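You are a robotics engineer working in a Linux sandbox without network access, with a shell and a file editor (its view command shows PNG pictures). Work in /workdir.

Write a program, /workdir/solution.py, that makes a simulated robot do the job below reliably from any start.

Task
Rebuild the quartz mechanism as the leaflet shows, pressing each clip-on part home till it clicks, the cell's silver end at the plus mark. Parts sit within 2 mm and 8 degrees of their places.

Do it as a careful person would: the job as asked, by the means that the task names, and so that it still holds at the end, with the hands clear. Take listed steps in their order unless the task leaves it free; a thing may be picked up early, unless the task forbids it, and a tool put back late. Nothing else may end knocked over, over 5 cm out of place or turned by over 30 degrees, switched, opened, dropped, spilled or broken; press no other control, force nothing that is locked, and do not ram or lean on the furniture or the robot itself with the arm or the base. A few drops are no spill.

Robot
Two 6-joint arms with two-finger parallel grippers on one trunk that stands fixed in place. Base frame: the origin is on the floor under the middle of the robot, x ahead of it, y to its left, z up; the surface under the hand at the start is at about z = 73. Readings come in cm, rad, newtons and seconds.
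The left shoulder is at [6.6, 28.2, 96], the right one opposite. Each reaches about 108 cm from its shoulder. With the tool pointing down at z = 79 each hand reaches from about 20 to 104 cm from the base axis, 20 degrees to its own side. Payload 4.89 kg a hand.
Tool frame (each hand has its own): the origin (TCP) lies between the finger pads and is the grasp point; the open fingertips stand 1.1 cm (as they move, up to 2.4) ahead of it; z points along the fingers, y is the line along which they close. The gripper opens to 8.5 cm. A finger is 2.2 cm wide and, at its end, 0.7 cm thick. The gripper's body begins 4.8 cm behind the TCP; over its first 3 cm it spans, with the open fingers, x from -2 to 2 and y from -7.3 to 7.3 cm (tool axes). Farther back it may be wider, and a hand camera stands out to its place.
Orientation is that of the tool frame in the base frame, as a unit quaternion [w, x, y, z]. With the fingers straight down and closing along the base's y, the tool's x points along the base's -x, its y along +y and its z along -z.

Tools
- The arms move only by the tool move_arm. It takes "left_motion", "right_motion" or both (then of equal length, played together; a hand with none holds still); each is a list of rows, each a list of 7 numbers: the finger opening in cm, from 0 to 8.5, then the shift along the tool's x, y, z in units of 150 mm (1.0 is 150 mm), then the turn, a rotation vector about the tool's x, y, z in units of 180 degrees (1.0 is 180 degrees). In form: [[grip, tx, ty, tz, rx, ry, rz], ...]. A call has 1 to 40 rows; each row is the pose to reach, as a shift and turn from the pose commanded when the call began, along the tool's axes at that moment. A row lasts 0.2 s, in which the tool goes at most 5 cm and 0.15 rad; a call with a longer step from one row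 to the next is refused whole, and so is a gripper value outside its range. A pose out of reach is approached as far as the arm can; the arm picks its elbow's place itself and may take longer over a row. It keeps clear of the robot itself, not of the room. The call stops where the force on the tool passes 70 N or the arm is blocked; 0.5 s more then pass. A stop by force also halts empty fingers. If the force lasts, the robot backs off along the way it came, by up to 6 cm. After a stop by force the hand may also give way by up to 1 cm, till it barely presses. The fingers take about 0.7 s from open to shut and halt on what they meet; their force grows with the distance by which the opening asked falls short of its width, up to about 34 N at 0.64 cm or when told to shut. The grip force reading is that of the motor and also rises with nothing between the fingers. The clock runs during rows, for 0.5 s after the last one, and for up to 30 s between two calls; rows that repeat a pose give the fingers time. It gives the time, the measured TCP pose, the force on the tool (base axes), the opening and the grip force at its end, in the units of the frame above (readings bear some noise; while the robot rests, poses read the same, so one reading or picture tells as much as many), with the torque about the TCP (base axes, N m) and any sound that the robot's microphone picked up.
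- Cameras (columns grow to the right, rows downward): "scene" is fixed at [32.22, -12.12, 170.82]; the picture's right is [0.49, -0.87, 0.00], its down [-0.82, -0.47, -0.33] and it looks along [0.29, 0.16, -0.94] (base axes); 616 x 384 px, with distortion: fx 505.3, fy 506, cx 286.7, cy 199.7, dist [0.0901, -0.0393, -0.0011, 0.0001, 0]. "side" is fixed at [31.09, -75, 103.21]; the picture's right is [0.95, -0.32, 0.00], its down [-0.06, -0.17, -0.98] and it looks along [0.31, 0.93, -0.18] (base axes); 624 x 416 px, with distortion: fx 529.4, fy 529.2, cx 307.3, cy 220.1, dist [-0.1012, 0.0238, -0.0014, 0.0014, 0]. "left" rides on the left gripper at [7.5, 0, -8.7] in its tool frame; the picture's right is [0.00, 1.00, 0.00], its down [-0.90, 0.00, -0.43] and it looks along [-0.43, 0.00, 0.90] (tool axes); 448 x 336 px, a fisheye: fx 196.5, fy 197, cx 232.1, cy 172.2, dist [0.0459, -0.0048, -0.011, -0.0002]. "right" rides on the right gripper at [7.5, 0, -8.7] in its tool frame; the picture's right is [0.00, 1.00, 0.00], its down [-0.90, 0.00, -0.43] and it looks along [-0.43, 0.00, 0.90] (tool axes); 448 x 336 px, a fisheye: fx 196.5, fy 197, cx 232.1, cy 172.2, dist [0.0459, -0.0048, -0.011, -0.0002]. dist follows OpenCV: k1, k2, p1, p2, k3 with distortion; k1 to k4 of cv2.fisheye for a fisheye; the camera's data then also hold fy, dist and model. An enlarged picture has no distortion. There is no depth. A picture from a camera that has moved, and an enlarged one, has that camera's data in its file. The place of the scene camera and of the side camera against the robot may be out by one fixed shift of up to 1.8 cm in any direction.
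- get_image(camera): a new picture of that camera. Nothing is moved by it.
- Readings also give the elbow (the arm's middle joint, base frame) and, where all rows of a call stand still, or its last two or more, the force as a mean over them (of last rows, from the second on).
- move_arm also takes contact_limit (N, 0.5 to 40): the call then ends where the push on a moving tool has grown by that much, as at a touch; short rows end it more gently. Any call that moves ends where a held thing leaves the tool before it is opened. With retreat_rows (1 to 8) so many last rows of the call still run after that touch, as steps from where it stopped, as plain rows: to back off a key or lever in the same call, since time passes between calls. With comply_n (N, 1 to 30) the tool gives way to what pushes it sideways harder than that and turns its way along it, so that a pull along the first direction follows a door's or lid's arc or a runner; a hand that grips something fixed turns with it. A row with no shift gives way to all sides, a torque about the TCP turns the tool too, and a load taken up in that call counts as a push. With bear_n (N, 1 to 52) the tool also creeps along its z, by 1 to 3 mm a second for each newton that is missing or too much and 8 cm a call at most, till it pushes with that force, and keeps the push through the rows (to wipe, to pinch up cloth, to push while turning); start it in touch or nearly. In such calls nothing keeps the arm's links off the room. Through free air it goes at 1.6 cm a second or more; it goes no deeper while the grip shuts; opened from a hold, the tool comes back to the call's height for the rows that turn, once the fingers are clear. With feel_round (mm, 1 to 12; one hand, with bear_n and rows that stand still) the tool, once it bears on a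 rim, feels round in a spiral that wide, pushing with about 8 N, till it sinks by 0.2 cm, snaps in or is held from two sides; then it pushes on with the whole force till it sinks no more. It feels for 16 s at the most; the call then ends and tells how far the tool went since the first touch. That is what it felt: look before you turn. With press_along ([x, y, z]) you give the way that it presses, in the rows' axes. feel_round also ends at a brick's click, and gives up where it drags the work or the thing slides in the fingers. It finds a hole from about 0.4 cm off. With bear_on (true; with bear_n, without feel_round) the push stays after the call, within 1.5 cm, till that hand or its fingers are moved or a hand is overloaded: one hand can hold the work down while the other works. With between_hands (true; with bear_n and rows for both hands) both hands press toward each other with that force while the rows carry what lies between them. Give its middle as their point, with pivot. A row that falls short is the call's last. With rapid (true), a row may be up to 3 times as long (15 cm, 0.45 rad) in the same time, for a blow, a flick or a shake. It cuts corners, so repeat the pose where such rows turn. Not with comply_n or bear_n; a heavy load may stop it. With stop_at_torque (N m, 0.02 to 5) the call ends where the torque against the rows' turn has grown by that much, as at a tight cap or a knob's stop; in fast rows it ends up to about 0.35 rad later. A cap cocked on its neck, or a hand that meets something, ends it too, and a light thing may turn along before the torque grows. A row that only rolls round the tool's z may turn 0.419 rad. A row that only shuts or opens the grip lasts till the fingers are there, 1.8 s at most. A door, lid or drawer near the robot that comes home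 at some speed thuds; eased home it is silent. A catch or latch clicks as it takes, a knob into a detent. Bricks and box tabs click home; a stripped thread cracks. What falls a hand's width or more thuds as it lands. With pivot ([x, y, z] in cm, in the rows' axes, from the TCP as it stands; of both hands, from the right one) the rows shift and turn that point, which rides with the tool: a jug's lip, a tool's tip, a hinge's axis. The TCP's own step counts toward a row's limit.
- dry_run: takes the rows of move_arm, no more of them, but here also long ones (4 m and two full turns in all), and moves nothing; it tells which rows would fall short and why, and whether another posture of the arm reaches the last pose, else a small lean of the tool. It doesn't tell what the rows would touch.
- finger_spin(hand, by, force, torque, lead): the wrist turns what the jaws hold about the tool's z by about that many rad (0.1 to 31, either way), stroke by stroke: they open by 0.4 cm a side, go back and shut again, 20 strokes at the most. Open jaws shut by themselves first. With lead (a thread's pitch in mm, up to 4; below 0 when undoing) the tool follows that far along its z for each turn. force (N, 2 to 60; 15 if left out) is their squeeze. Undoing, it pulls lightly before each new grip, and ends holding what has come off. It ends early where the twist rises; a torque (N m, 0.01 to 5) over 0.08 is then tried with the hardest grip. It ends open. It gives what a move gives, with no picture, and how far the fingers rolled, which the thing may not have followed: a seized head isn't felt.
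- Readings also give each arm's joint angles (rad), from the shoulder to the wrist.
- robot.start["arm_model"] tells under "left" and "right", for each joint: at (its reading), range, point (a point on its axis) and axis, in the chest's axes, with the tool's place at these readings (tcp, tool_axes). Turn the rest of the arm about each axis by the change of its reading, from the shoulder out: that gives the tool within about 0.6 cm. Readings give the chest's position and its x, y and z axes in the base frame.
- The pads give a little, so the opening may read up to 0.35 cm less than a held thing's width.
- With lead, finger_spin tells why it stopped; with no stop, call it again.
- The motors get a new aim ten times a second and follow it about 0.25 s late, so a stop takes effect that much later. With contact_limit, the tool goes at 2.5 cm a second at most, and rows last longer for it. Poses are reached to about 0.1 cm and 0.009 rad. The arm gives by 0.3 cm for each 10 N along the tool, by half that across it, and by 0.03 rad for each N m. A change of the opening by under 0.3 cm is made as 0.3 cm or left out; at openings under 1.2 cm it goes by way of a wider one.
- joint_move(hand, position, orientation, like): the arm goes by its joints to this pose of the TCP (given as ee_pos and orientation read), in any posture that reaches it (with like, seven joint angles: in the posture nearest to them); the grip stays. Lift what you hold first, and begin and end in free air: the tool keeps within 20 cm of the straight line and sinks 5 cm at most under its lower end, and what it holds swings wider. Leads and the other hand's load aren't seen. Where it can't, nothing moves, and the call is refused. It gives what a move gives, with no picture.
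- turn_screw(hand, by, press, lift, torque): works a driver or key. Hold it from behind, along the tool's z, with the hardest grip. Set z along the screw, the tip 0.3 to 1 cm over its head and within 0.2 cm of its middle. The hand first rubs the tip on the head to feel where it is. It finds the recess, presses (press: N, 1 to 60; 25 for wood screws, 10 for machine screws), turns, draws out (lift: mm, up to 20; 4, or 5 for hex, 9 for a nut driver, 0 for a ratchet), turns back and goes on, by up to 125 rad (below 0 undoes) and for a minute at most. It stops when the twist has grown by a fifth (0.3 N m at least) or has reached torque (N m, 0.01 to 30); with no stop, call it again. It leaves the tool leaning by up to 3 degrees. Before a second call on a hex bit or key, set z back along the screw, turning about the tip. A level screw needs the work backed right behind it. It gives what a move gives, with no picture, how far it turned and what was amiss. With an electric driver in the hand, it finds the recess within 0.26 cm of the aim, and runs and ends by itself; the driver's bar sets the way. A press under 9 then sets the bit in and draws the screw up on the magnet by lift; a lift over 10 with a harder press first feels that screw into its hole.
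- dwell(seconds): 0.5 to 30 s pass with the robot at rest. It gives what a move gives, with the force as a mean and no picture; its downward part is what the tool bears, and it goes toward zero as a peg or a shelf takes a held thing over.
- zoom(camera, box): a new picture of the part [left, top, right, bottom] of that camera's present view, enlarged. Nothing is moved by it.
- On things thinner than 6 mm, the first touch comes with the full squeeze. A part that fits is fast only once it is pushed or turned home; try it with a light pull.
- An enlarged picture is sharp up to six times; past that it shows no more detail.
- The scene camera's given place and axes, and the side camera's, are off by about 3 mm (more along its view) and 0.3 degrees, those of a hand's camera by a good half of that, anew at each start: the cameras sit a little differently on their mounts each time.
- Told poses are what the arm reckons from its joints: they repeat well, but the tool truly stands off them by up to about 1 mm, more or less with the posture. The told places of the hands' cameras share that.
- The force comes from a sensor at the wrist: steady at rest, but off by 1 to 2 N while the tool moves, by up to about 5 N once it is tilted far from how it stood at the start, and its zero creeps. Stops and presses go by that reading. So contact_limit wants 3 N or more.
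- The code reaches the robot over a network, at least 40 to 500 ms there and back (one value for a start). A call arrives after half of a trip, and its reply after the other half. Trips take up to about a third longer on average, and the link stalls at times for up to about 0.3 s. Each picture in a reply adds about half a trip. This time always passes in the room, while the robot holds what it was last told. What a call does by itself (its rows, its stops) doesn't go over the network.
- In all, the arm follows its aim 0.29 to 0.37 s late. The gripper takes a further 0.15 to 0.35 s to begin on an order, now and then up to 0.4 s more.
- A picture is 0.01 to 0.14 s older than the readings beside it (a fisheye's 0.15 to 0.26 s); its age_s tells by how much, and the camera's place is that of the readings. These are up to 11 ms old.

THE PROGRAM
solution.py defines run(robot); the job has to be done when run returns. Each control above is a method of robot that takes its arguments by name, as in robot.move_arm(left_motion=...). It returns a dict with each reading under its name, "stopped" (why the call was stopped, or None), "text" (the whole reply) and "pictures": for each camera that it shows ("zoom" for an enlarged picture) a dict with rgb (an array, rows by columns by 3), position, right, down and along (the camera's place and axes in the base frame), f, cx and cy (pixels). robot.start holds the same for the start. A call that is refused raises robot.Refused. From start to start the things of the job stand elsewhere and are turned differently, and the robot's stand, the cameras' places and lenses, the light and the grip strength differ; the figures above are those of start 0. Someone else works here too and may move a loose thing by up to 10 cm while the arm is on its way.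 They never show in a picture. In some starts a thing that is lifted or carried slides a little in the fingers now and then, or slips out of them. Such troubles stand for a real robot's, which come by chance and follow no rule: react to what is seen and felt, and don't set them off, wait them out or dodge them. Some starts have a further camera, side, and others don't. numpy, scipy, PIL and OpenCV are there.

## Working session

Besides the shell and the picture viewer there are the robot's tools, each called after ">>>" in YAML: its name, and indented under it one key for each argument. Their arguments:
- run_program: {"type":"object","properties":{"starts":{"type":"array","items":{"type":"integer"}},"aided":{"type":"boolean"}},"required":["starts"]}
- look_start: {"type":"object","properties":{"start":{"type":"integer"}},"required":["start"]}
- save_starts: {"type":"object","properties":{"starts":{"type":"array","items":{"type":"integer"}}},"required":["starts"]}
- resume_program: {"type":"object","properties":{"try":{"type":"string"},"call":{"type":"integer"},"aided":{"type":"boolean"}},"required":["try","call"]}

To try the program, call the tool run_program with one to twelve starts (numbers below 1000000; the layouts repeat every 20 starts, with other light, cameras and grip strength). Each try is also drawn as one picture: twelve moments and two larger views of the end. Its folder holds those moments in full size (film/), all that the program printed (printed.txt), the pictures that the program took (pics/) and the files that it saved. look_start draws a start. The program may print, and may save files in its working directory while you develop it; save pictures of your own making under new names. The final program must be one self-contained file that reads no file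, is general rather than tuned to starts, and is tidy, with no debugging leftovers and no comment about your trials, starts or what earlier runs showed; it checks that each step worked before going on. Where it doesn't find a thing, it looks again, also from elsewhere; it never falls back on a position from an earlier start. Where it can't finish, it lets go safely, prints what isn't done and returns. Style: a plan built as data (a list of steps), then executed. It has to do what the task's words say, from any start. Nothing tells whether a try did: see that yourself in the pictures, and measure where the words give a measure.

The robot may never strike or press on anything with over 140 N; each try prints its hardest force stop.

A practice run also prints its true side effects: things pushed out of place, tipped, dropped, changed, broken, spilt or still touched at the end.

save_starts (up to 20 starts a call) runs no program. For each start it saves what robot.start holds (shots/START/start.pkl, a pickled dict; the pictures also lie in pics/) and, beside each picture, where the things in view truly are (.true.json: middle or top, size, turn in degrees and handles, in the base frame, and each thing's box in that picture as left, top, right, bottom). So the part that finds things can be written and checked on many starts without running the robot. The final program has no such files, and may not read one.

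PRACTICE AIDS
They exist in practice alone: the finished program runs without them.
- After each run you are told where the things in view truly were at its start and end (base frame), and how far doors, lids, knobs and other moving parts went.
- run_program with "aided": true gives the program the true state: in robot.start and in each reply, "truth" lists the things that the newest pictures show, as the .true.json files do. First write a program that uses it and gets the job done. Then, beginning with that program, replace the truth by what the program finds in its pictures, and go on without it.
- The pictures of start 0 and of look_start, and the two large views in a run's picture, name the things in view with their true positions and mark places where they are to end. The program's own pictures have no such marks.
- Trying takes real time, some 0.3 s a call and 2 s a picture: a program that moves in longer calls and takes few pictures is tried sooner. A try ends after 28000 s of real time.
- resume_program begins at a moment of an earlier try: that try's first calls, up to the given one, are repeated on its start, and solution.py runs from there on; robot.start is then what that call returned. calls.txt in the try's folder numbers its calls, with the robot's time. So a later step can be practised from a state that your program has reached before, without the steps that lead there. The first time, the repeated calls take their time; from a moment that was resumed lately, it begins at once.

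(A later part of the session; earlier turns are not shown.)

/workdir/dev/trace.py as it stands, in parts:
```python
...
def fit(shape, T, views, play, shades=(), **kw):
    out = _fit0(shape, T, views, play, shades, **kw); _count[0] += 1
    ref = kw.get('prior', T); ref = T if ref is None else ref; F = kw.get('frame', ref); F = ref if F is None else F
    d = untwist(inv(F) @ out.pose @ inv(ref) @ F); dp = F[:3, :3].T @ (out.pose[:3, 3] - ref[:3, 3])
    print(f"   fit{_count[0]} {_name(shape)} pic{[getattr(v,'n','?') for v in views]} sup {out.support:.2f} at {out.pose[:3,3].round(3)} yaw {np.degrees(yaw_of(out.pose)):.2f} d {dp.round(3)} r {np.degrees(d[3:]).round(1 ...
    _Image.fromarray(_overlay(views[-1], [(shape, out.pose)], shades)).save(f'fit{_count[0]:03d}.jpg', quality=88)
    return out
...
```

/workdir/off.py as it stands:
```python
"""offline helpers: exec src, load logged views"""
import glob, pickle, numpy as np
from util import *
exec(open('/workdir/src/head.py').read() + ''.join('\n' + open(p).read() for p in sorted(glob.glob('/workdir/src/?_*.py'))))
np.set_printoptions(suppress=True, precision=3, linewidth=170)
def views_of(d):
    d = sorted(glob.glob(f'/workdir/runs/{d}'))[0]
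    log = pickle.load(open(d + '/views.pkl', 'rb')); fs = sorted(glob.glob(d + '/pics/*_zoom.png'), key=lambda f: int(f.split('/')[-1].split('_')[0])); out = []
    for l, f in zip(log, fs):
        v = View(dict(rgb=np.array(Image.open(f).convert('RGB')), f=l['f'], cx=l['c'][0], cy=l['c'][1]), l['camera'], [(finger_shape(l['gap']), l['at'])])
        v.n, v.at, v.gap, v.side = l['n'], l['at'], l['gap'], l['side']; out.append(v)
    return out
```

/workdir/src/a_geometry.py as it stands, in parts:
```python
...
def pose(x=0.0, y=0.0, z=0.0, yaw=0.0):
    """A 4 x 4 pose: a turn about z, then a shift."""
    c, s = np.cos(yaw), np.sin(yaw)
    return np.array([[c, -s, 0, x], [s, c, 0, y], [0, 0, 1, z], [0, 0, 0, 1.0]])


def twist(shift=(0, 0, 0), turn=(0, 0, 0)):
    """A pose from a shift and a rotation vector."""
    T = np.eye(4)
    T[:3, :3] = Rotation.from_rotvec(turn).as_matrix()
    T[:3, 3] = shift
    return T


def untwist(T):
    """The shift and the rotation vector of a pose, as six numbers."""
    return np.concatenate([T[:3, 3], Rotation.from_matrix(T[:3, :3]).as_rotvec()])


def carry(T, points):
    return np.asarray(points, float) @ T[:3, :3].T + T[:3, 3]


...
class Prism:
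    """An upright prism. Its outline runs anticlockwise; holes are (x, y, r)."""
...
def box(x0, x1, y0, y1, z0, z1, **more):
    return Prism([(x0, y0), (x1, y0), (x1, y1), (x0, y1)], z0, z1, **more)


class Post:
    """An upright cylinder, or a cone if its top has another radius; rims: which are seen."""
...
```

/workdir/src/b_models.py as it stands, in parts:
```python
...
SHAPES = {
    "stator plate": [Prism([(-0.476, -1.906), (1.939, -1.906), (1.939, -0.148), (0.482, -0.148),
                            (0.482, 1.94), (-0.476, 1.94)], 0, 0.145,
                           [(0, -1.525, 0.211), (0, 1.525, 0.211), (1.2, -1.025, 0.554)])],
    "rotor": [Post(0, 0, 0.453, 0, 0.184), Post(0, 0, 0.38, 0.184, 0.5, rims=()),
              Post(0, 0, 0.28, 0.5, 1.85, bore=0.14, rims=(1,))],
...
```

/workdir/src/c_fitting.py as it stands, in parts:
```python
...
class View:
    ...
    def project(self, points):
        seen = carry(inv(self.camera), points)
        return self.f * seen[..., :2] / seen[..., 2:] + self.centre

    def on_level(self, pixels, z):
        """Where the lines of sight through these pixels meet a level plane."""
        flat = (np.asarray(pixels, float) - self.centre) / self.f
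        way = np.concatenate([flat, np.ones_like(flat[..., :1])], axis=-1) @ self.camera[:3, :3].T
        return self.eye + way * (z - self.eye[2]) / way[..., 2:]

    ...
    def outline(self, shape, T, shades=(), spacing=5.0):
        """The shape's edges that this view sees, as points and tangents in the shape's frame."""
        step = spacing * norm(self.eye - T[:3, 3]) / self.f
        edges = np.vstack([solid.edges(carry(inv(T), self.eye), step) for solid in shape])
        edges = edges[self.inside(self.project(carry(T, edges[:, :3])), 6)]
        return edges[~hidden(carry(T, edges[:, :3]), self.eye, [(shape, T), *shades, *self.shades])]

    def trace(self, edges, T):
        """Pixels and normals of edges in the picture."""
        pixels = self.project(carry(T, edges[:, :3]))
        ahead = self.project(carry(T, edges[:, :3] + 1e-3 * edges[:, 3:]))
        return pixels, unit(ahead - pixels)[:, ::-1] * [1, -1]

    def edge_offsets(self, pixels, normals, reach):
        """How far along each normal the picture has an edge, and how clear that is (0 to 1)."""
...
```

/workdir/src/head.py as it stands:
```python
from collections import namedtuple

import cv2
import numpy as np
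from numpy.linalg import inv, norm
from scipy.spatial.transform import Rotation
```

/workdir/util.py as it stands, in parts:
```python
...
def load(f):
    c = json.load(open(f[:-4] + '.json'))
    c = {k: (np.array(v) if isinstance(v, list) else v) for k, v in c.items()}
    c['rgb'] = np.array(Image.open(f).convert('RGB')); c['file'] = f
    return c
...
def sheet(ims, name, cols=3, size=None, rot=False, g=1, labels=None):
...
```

View /workdir/v/a.png

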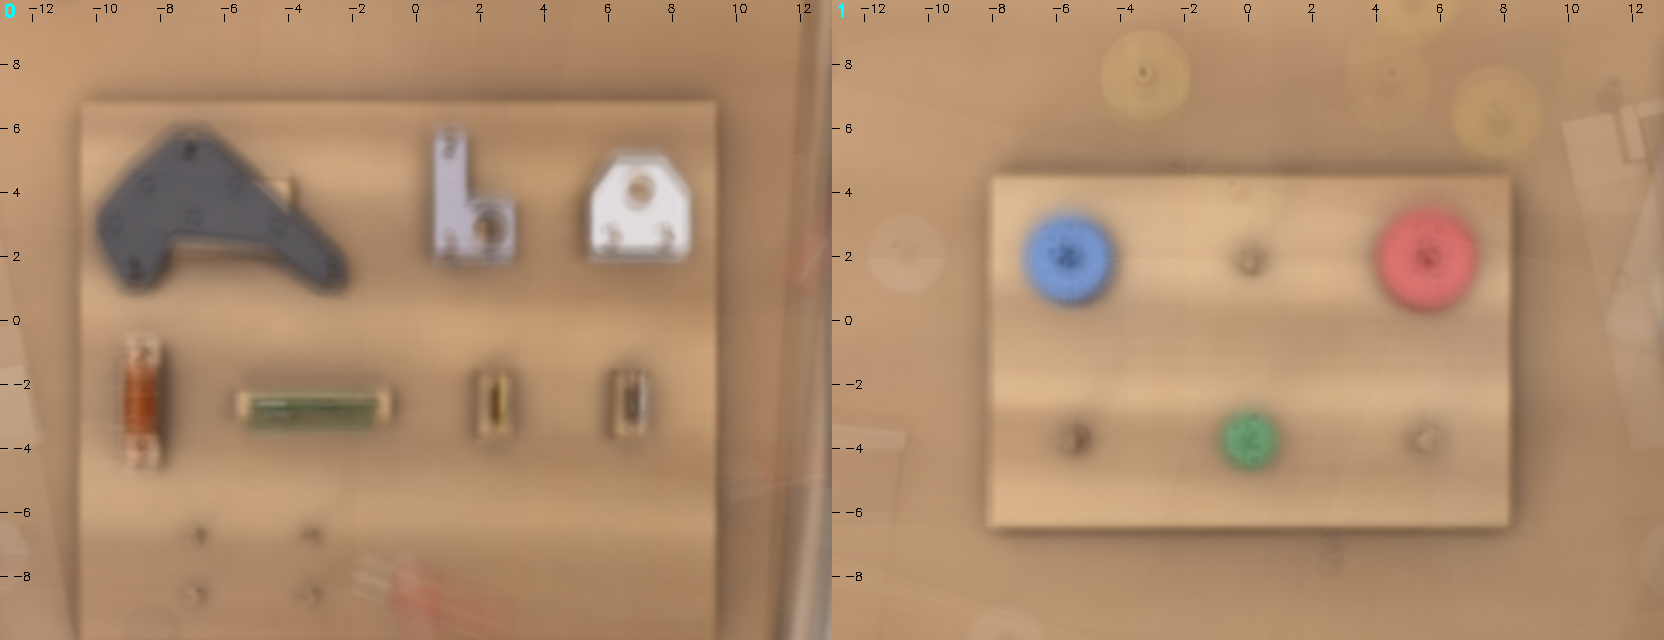

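```bash
cd /workdir; grep -h "fit[0-9]" runs/015_start0/log.txt | grep -v housing | cut -c1-90 | awk '{print $1,$2,$3,$4,$5,$6}' | tr '\n' ';'; echo; grep -h "fit[0-9]" runs/019_start0/log.txt | grep -v housing | awk '{print $1,$2,$3,$4,$5,$6}' | tr '\n' ';'; echo;  grep -h "fit[0-9]" runs/014_start0/log.txt | grep -v housing | awk '{print $1,$2,$3,$4,$5,$6}' | tr '\n' ';'
```

```text
fit1 circuit card pic[103] sup 0.91;fit2 circuit card pic[110] sup 0.67;fit3 circuit card pic[113] sup 0.86;fit5 circuit card pic[137] sup 0.83;fit6 white gear pic[139] sup 0.77;fit7 white gear pic[146] sup 0.54;fit8 white gear pic[149] sup 0.68;fit10 white gear pic[161] sup 0.60;fit11 yellow gear pic[164] sup 0.50;fit12 yellow gear pic[169] sup 0.45;fit13 yellow gear pic[172] sup 0.38;fit15 yellow gear pic[181] sup 0.51;fit16 blue gear pic[183] sup 0.59;fit17 blue gear pic[189] sup 0.36;fit18 blue gear pic[192] sup 0.55;fit20 blue gear pic[202] sup 0.53;fit21 green gear pic[204] sup 0.51;fit22 green gear pic[210] sup 0.39;fit23 green gear pic[213] sup 0.44;fit25 green gear pic[224] sup 0.43;fit26 red gear pic[226] sup 0.65;fit27 red gear pic[231] sup 0.40;fit28 red gear pic[234] sup 0.48;fit30 red gear pic[246] sup 0.56;fit31 bridge plate pic[249] sup 0.86;
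fit1 silver contact pic[281] sup 0.74;fit2 silver contact pic[288] sup 0.57;fit3 silver contact pic[291] sup 0.41;fit5 silver contact pic[304] sup 0.82;fit6 gold contact pic[306] sup 0.68;fit7 gold contact pic[312] sup 0.64;fit8 gold contact pic[315] sup 0.64;fit10 gold contact pic[330] sup 0.81;fit11 smoky cover pic[332] sup 0.81;fit12 smoky cover pic[337] sup 0.90;fit13 smoky cover pic[340] sup 0.86;fit15 smoky cover pic[368] sup 0.76;fit16 hanger plate pic[370] sup 0.81;fit17 hanger plate pic[376] sup 0.79;fit18 hanger plate pic[379] sup 0.89;fit20 hanger plate pic[405] sup 0.61;fit21 setting wheel pic[407] sup 0.62;fit22 setting wheel pic[414] sup 0.57;fit23 setting wheel pic[417] sup 0.57;
fit1 other pic[2] sup 0.99 at;fit2 other pic[2] sup 0.99 at;fit3 other pic[2] sup 0.98 at;fit4 other pic[5] sup 0.94 at;fit5 other pic[5] sup 0.94 at;fit6 other pic[5] sup 1.00 at;fit7 stator plate pic[8] sup 0.77;fit8 stator plate pic[13] sup 0.66;fit9 stator plate pic[16] sup 0.64;fit11 stator plate pic[31] sup 0.65;fit12 rotor pic[33] sup 0.78 at;fit13 rotor pic[40] sup 0.67 at;fit14 rotor pic[43] sup 0.68 at;fit16 rotor pic[57] sup 0.83 at;fit17 copper coil pic[59] sup 0.75;fit18 copper coil pic[65] sup 0.62;fit19 copper coil pic[68] sup 0.66;fit21 copper coil pic[101] sup 0.70;fit22 circuit card pic[103] sup 0.69;fit23 circuit card pic[108] sup 0.77;fit24 circuit card pic[111] sup 0.63;fit26 circuit card pic[155] sup 0.40;fit27 white gear pic[157] sup 0.70;fit28 white gear pic[163] sup 0.56;fit29 white gear pic[166] sup 0.72;fit31 white gear pic[181] sup 0.56;
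```

```bash
cd /workdir; python3 - <<'E'
from util import *
ims=[np.array(Image.open(f'runs/{r}_start0/fit{i:03d}.jpg'))[90:810,90:810] for r,i in (('015',11),('015',13),('015',21),('015',28),('015',1),('015',3))]
sheet(ims,'a',3,620)
E
```

```text
(no output)
```

View /workdir/v/a.png

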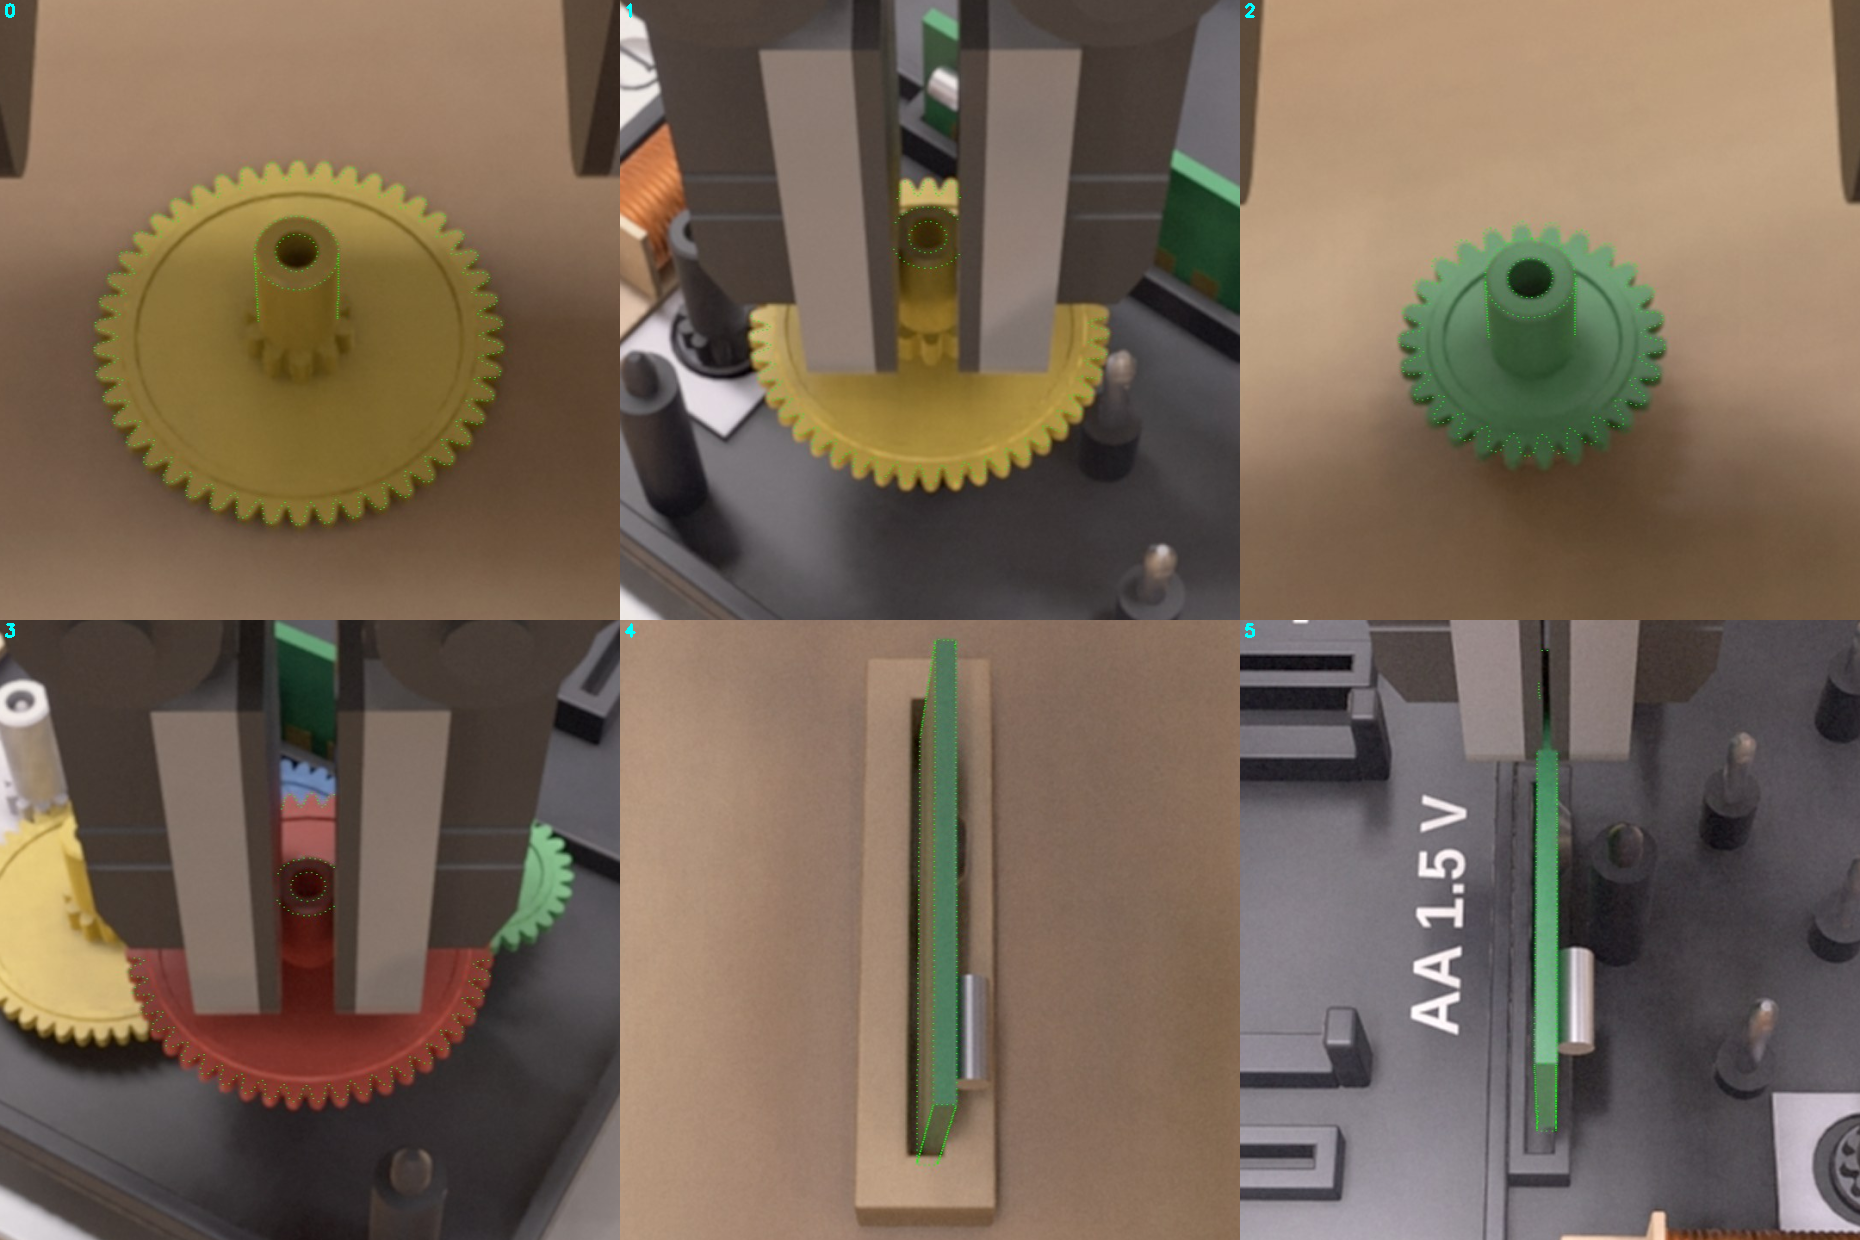

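```bash
cd /workdir; cat > m11.py <<'E'
from off import *
import re
def fits_of(run):
    out=[]
    for l in open(glob.glob(f'runs/{run}')[0]+'/log.txt'):
        m=re.match(r'\s+fit(\d+) (.*) pic\[(.*)\] sup (\S+) at \[(.*?)\] yaw (\S+)',l)
        if m: out.append((m[2],int(m[3].split(',')[-1]),pose(*map(float,m[5].split()),np.radians(float(m[6])))))
    return out
if __name__=='__main__':
  V={v.n:v for v in views_of('015_start0')}
  F=[f for f in fits_of('015_start0') if 'gear' in f[0]]
  G={"white gear":(40,1.57,True),"yellow gear":(46,1.36,True),"blue gear":(43,1.13,True),"red gear":(49,.91,False),"green gear":(25,.91,False)}
  def shape(n,p,foot):
    teeth,h,pin=G[n]; m=p[5]; r=teeth*m/2; ang=(np.arange(teeth)[:,None]+[-p[2],-p[3],p[3],p[2]])*2*np.pi/teeth
    o=np.dstack([np.cos(ang),np.sin(ang)])*np.array([r-p[1],r+p[0],r+p[0],r-p[1]])[:,None]
    return [Prism(o.reshape(-1,2),0,p[4],foot=foot),Post(0,0,.28,.4 if pin else .15,h,bore=p[6],rims=(1,))]
  def ev(p,foot,show=False):
    s=[]
    for n,k,T in F:
        f=fit(shape(n,p,foot),T,[V[k]],[.1,.1,.03,.003,.003,.05],reaches=(3,2,2)); s.append(f.support)
        if show: print(n,k,round(f.support,2),(f.pose-T)[:3,3])
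    return np.mean(s)
  for foot in (False,True):
    p=np.array([.07,.075,.4,.17,.15,.06,.14]); best=ev(p,foot); print(foot,best)
    for it in range(2):
      for i,d in enumerate([.012,.015,.04,.03,.02,.0003,.01]):
        for sg in (1,-1):
          while True:
            q=p.copy(); q[i]+=sg*d; e=ev(q,foot)
            if e>best+.001: p,best=q,e
            else: break
    print(foot,best,p.round(4).tolist())
  ev(p,True,True)
E
time python3 m11.py
```

```text
False 0.26029379703104494
False 0.32759517394006255 [0.07, 0.045, 0.48, 0.2, 0.15, 0.06, 0.14]
True 0.24694019742310047
True 0.30630922354757784 [0.07, 0.045, 0.48, 0.17, 0.13, 0.06, 0.14]
white gear 139 0.21 [ 0.    -0.007 -0.   ]
white gear 146 0.13 [ 0.004 -0.002 -0.   ]
white gear 149 0.25 [-0.003  0.005  0.   ]
white gear 161 0.81 [ 0.013 -0.01  -0.021]
yellow gear 164 0.25 [-0.008  0.004 -0.001]
yellow gear 169 0.21 [ 0.005  0.005 -0.001]
yellow gear 172 0.13 [ 0.008 -0.003 -0.   ]
yellow gear 181 0.78 [-0.004 -0.002  0.021]
blue gear 183 0.18 [0.01  0.002 0.001]
blue gear 189 0.12 [-0.003  0.002  0.001]
blue gear 192 0.19 [0.009 0.002 0.001]
blue gear 202 0.84 [0.011 0.007 0.016]
green gear 204 0.18 [ 0.007 -0.011  0.001]
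green gear 210 0.13 [-0.014  0.003 -0.001]
green gear 213 0.36 [ 0.015 -0.002  0.   ]
green gear 224 0.41 [ 0.006 -0.003  0.004]
red gear 226 0.08 [ 0.004 -0.002 -0.   ]
red gear 231 0.11 [ 0.007 -0.     0.   ]
red gear 234 0.2 [ 0.    -0.001 -0.001]
red gear 246 0.55 [0.012 0.002 0.02 ]
real	0m11.223s
user	0m11.310s
sys	0m0.072s
```

```bash
cd /workdir; ls runs/015_start0/pics | grep png | head -12 | tr '\n' ' '; python3 - <<'E'
from off import *
log=pickle.load(open('runs/015_start0/views.pkl','rb')); print([l['n'] for l in log]); print(sorted(int(f.split('/')[-1].split('_')[0]) for f in glob.glob('runs/015_start0/pics/*_zoom.png')))
E
```

```text
129_zoom.png 131_zoom.png 140_zoom.png 142_zoom.png 143_zoom.png 156_zoom.png 170_zoom.png 172_zoom.png 180_zoom.png 183_zoom.png 184_zoom.png 195_zoom.png [103, 110, 112, 113, 124, 137, 139, 146, 148, 149, 159, 161, 164, 169, 171, 172, 179, 181, 183, 189, 191, 192, 200, 202, 204, 210, 212, 213, 222, 224, 226, 231, 233, 234, 244, 246, 249]
[129, 131, 140, 142, 143, 156, 170, 172, 180, 183, 184, 195, 197, 201, 206, 208, 209, 217, 219, 221, 228, 230, 231, 240, 242, 244, 251, 253, 254, 264, 266, 268, 274, 276, 277, 288, 290, 293]
```

```bash
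cd /workdir; sed -i 's/zip(log, fs)/zip(log, fs[-len(log):])/' off.py; time python3 m11.py
```

```text
False 0.4897038757801056
False 0.6372083097696304 [0.094, 0.03, 0.4, 0.17, 0.13, 0.0597, 0.13]
True 0.45448002517223357
True 0.5974391132593155 [0.094, 0.03, 0.44, 0.17, 0.13, 0.0594, 0.15]
white gear 139 0.47 [ 0.004  0.002 -0.011]
white gear 146 0.5 [ 0.027  0.018 -0.003]
white gear 149 0.63 [ 0.027 -0.017 -0.007]
white gear 161 0.61 [ 0.014 -0.005 -0.016]
yellow gear 164 0.74 [-0.    -0.001  0.021]
yellow gear 169 0.71 [ 0.003 -0.002  0.011]
yellow gear 172 0.73 [0.003 0.006 0.022]
yellow gear 181 0.76 [0.001 0.001 0.014]
blue gear 183 0.82 [ 0.025  0.004 -0.016]
blue gear 189 0.27 [ 0.023 -0.003 -0.002]
blue gear 192 0.74 [ 0.017  0.02  -0.004]
blue gear 202 0.78 [0.008 0.007 0.004]
green gear 204 0.45 [ 0.013 -0.001 -0.   ]
green gear 210 0.48 [-0.021  0.003  0.   ]
green gear 213 0.4 [-0.007 -0.006  0.   ]
green gear 224 0.46 [ 0.003 -0.012  0.003]
red gear 226 0.74 [0.002 0.    0.024]
red gear 231 0.41 [ 0.014  0.003 -0.003]
red gear 234 0.61 [-0.001  0.006  0.014]
red gear 246 0.63 [-0.004  0.004  0.029]
real	0m14.070s
user	0m14.232s
sys	0m0.040s
```

```bash
cd /workdir; cat > m12.py <<'E'
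from m11 import *
V={v.n:v for v in views_of('015_start0')}
G={"white gear":(40,1.26,1.12,1.57,True),"yellow gear":(46,1.46,1.3,1.36,True),"blue gear":(43,1.36,1.2,1.13,True),"red gear":(49,1.56,1.41,.91,False),"green gear":(25,.86,.71,.91,False)}
def shape(n,teeth,p):
    ang=(np.arange(teeth)[:,None]+[-p[2],-p[3],p[3],p[2]])*2*np.pi/teeth
    o=np.dstack([np.cos(ang),np.sin(ang)])*np.array([p[1],p[0],p[0],p[1]])[:,None]
    return [Prism(o.reshape(-1,2),0,p[4],foot=False),Post(0,0,.28,.4 if G[n][4] else .15,p[5],bore=.14,rims=(1,))]
for n,g in G.items():
    F=[f for f in fits_of('015_start0') if f[0]==n]
    def ev(teeth,p,ph=(0,)):
        return np.mean([max(fit(shape(n,teeth,p),T@pose(yaw=a*2*np.pi/teeth),[V[k]],[.1,.1,.02,.003,.003,.05],reaches=(3,2,2)).support for a in ph) for _,k,T in F])
    p=np.array([g[1],g[2]+.03,.4,.17,.13,g[3]])
    print(n,[(t,round(ev(t,p,(0,.25,.5,.75)),2)) for t in range(g[0]-1,g[0]+2)],end=' '); best=ev(g[0],p)
    for it in range(2):
      for i,d in enumerate([.01,.015,.04,.03,.02,.02]):
        for sg in (1,-1):
          while True:
            q=p.copy(); q[i]+=sg*d; e=ev(g[0],q)
            if e>best+.002: p,best=q,e
            else: break
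    print(round(best,2),p.round(3).tolist())
V={v.n:v for v in views_of('019_start0')}
for n in ('smoky cover','setting wheel'):
    F=[f for f in fits_of('019_start0') if f[0]==n]
    sh={'smoky cover':lambda p:[box(-p[0],p[0],-p[1],p[1],0,p[2],holes=[(p[3],p[4],p[5])])],'setting wheel':lambda p:[Post(0,0,p[0],0,p[1]),Post(0,0,p[0],p[1],p[2],top=p[3],rims=(1,))]}[n]
    p=np.array({'smoky cover':[5.03,2.94,2.2,2.9,1.46,.3],'setting wheel':[.75,1.,1.13,.65]}[n])
    def ev(p): return np.mean([fit(sh(p),T,[V[k]],[.1,.1,.02 if i==0 else .2,.003,.003,.05],reaches=(5,3,2,2)).support for i,(_,k,T) in enumerate(F)])
    best=ev(p); print(n,best)
    for it in range(3):
      for i in range(len(p)):
        for sg in (.015,-.015,.05,-.05):
          while True:
            q=p.copy(); q[i]+=sg; e=ev(q)
            if e>best+.002: p,best=q,e
            else: break
    print(round(best,2),p.round(3).tolist(),[fit(sh(p),T,[V[k]],[.1,.1,.2,.003,.003,.05],reaches=(5,3,2,2)).pose[:3,3] for _,k,T in F])
E
time python3 m12.py; python3 - <<'E'
from util import *
ims=[np.array(Image.open(f'runs/{r}_start0/fit{i:03d}.jpg')) for r,i in (('019',11),('019',13),('019',1),('023',1),('014',19),('014',14))]
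sheet(ims,'a',3,620)
E
```

```text
white gear [(39, np.float64(0.49)), (40, np.float64(0.84)), (41, np.float64(0.48))] 0.85 [1.26, 1.15, 0.44, 0.17, 0.13, 1.57]
yellow gear [(45, np.float64(0.49)), (46, np.float64(0.57)), (47, np.float64(0.35))] 0.82 [1.47, 1.345, 0.4, 0.2, 0.13, 1.36]
blue gear [(42, np.float64(0.46)), (43, np.float64(0.6)), (44, np.float64(0.37))] 0.78 [1.36, 1.245, 0.44, 0.17, 0.15, 1.15]
red gear [(48, np.float64(0.49)), (49, np.float64(0.72)), (50, np.float64(0.44))] 0.77 [1.56, 1.455, 0.44, 0.17, 0.13, 0.91]
green gear [(24, np.float64(0.43)), (25, np.float64(0.48)), (26, np.float64(0.48))] 0.47 [0.86, 0.74, 0.4, 0.17, 0.13, 0.91]
smoky cover 0.8490341603755951
0.88 [5.015, 2.94, 2.185, 2.9, 1.475, 0.3] [array([50.595,  6.145, 72.794]), array([50.631,  6.163, 75.271]), array([62.27 ,  7.683, 78.073]), array([62.266,  7.666, 74.779])]
setting wheel 0.5803712010383606
0.67 [0.75, 1.03, 1.13, 0.65] [array([ 81.711, -17.487,  72.971]), array([ 81.72 , -17.489,  75.479]), array([63.712,  4.774, 78.325])]
real	0m7.557s
user	0m7.667s
sys	0m0.084s
```

View /workdir/v/a.png

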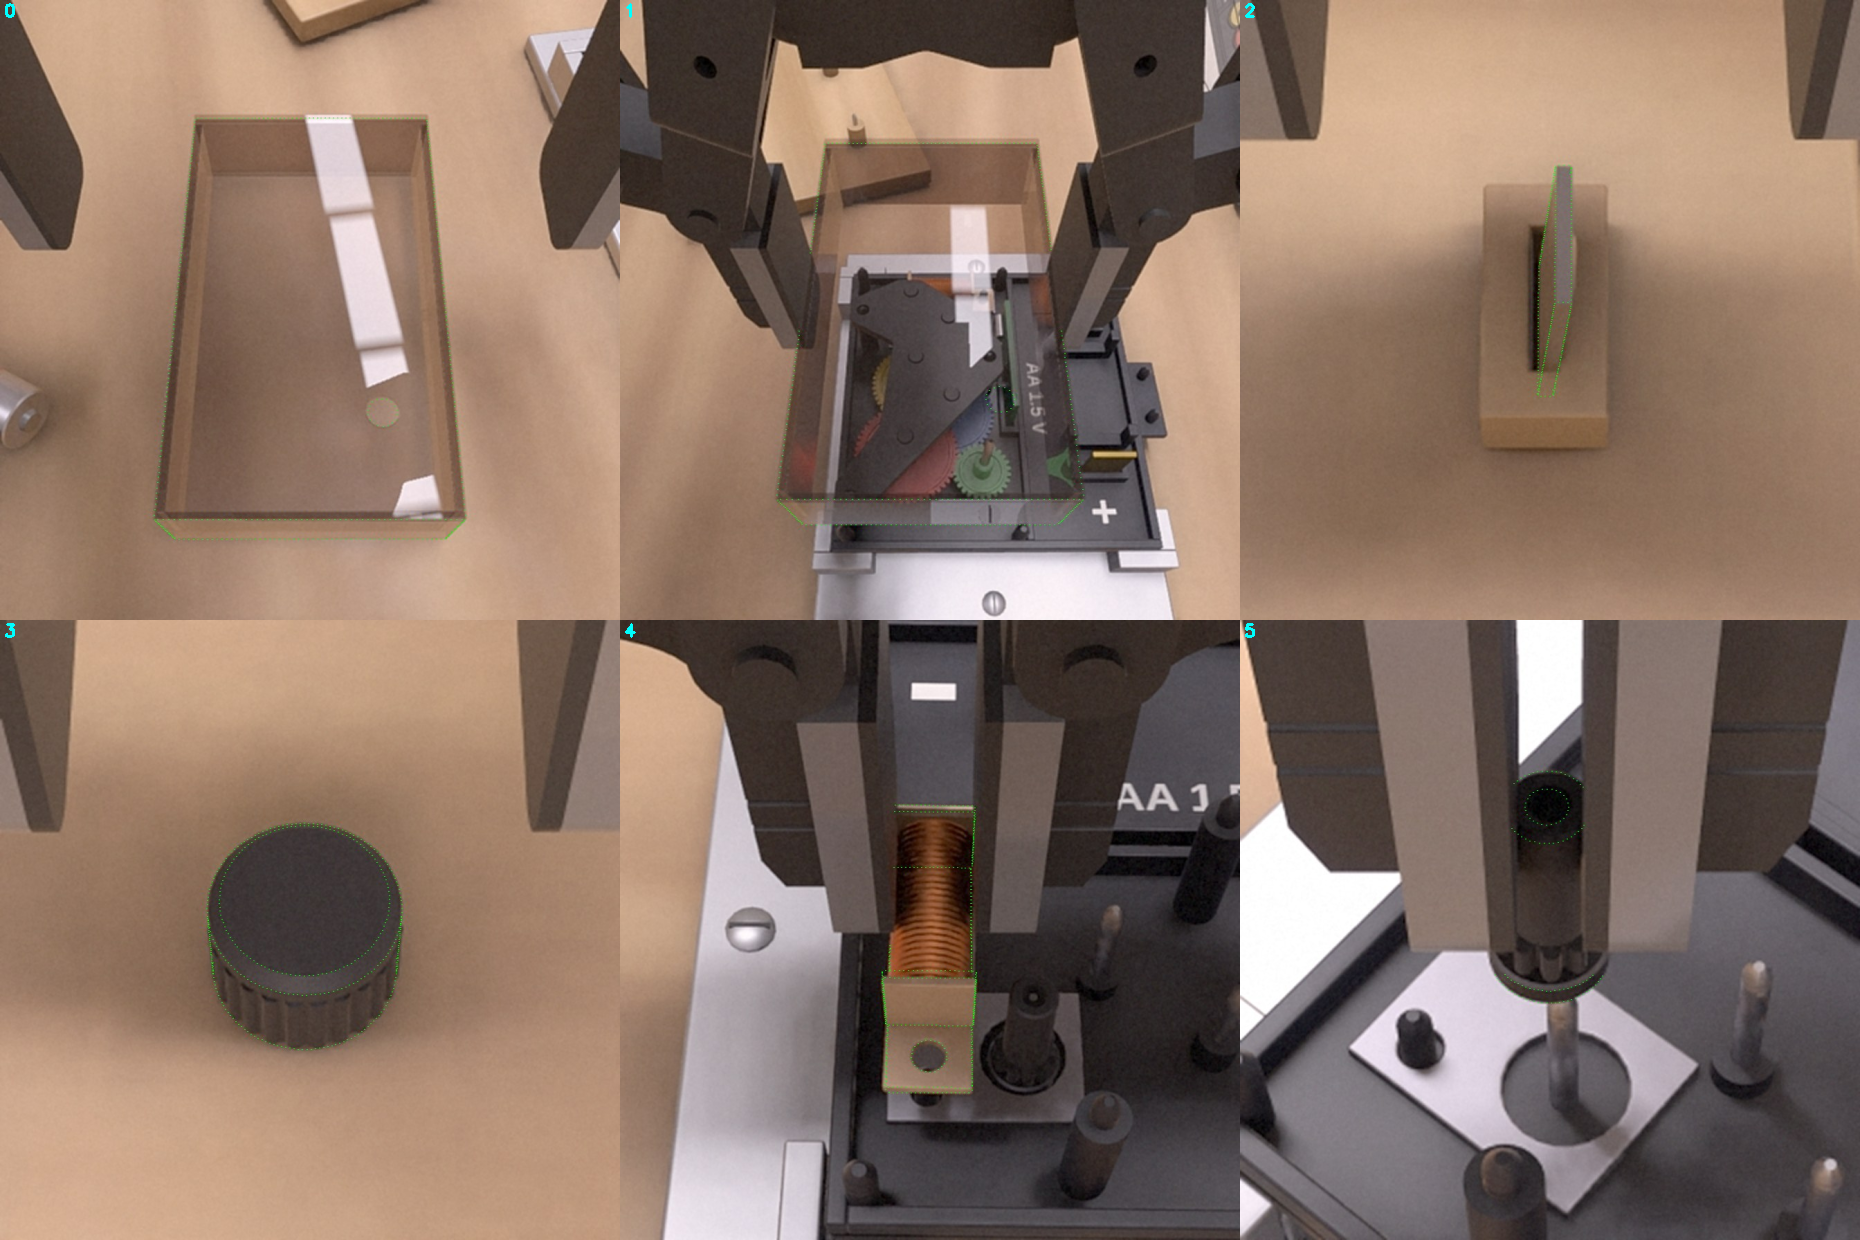

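```bash
cd /workdir; cat > m13.py <<'E'
from m11 import *
def climb(ev,p,steps,its=3):
    p=np.array(p,float); best=ev(p)
    for it in range(its):
      for i in range(len(p)):
        for sg in steps:
          while True:
            q=p.copy(); q[i]+=sg; e=ev(q)
            if e>best+.002: p,best=q,e
            else: break
    return round(best,2),p.round(3).tolist()
V={v.n:v for v in views_of('015_start0')}
F=[f for f in fits_of('015_start0') if f[0]=='green gear']
for teeth in (24,25,26,27):
    def ev(p):
        ang=(np.arange(teeth)[:,None]+[-.44,-.17,.17,.44])*2*np.pi/teeth
        o=np.dstack([np.cos(ang),np.sin(ang)])*np.array([p[0]-.11,p[0],p[0],p[0]-.11])[:,None]
        sh=[Prism(o.reshape(-1,2),0,p[1],foot=False),Post(0,0,.28,.15,p[2],bore=.14,rims=(1,))]
        return np.mean([max(fit(sh,T@pose(yaw=a*2*np.pi/teeth),[V[k]],[.1,.1,.02,.003,.003,.05],reaches=(3,2,2)).support for a in (0,.25,.5,.75)) for _,k,T in F])
    print(teeth,climb(ev,[.86,.13,.91],(.015,-.015),1))
V={v.n:v for v in views_of('019_start0')}
F=[f for f in fits_of('019_start0') if f[0]=='smoky cover']
dz=73-F[0][2][2,3]
def at_z(T,v,z):
    m=carry(T,(0,0,1.5)); return twist(v.on_level(v.project(m),z+1.5)-m)@T
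zs=[73,73+V[F[1][1]].at[2,3]-(V[F[1][1]].at[2,3]-2.5),None,74.88]; print([V[k].at[2,3] for _,k,T in F],[V[k].gap for _,k,T in F]); zs[2]=zs[1]+V[F[2][1]].at[2,3]-V[F[1][1]].at[2,3]
sh=lambda p:[box(-p[0],p[0],-p[1],p[1],0,p[2],holes=[(p[3],p[4],p[5])])]
def ev(p,show=False):
    r=[fit(sh(p),at_z(T,V[k],z),[V[k]],[.1,.1,.002,.003,.003,.05],reaches=(6,4,3,2,2)) for z,(_,k,T) in zip(zs,F)]
    if show: print([(f.support,f.pose[:3,3]) for f in r])
    return np.mean([f.support for f in r])
for p0 in ([4.96,2.9,2.17,2.87,1.45,.3],[5.03,2.94,2.0,2.9,1.46,.3]):
    b,p=climb(ev,p0,(.015,-.015,.05,-.05)); print(b,p); ev(p,True)
# slots
for run,n,p0 in (('015_start0','circuit card',[-2.4,2.4,-.55,.55,-2.0,2.0,-.18,.18,.65]),('019_start0','silver contact',[-.58,.58,-1.05,1.05,-.16,.16,-.65,.65,.65]),('019_start0','gold contact',[-.58,.58,-1.05,1.05,-.16,.16,-.65,.65,.65])):
    V={v.n:v for v in views_of(run)}; _,k,T=[f for f in fits_of(run) if f[0]==n][0]; v=V[k]
    lean=max(((a,fit(SHAPES[n],T@twist(turn=[a,0,0] if 'card' in n else [0,a,0]),[v],[.1,.1,.02,.1,.1,.05])) for a in (-.087,.087)),key=lambda r:r[1].support)[1]
    B=pose(68.33,-15.99,74,np.radians(-88.9)); L=inv(B)@lean.pose; print(n,lean.support,untwist(L))
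    S=B@pose(*carry(L,(0,0,.33))[:2],0)
    if 'card' in n: S=S@pose(0,0)
    sh=lambda p:[box(*p[:4],0,p[8]),box(*p[4:8],p[8],p[8])]
    def ev(p):
        E=v.outline(sh(p),S,[(SHAPES[n],lean.pose)]); o,c=v.edge_offsets(*v.trace(E,S),8); return (np.minimum(3*c,1)*np.exp(-(o/2.5)**2)).mean()
    b,p=climb(ev,p0,(.02,-.02,.06,-.06,.12,-.12)); print((inv(B)@S)[:2,3],b,p)
    im=v.rgb.copy(); uv=np.round(v.trace(v.outline(sh(p),S,[(SHAPES[n],lean.pose)],2),S)[0]).astype(int); im[uv[:,1],uv[:,0]]=(0,255,0); F.append(im)
sheet(F[-3:],'a',3,600,rot=True)
E
time python3 m13.py
```

```text
24 (np.float64(0.44), [0.86, 0.13, 0.895])
25 (np.float64(0.49), [0.86, 0.13, 0.91])
26 (np.float64(0.67), [0.86, 0.145, 0.925])
27 (np.float64(0.47), [0.86, 0.115, 0.895])
[np.float64(79.02), np.float64(78.3), np.float64(81.11), np.float64(82.53)] [8.53, 5.88, 5.88, 8.53]
0.8 [5.005, 2.885, 2.17, 2.9, 1.45, 0.315]
[(0.9045970439910889, array([50.593,  6.103, 73.   ])), (0.757095217704773, array([50.629,  6.093, 75.5  ])), (0.7380356788635254, array([62.278,  7.616, 78.31 ])), (0.8022372126579285, array([62.175,  7.687, 74.88 ]))]
0.78 [5.03, 2.925, 2.0, 2.885, 1.46, 0.3]
[(0.8222532272338867, array([50.6  ,  6.144, 73.   ])), (0.7837803959846497, array([50.633,  6.142, 75.5  ])), (0.6970839500427246, array([62.272,  7.629, 78.31 ])), (0.7999101877212524, array([62.225,  7.669, 74.88 ]))]
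circuit card 0.9008679389953613 [-4.235 -6.454  0.001  0.078 -0.003 -0.001]
[-4.236 -6.48 ] 0.93 [-2.4, 2.36, -0.49, 0.57, -2.0, 1.98, -0.12, 0.18, 0.65]
silver contact 0.787352442741394 [ 5.622 -6.47   0.     0.025  0.09   0.001]
[ 5.651 -6.478] 0.81 [-0.56, 0.5, -1.09, 1.05, -0.18, 0.08, -0.69, 0.65, 0.63]
gold contact 0.6781041622161865 [ 1.395 -6.468 -0.002  0.011  0.076  0.   ]
[ 1.42  -6.472] 0.89 [-0.56, 0.48, -1.07, 1.07, -0.18, 0.1, -0.67, 0.65, 0.65]
real	0m9.310s
user	0m9.407s
sys	0m0.080s
```

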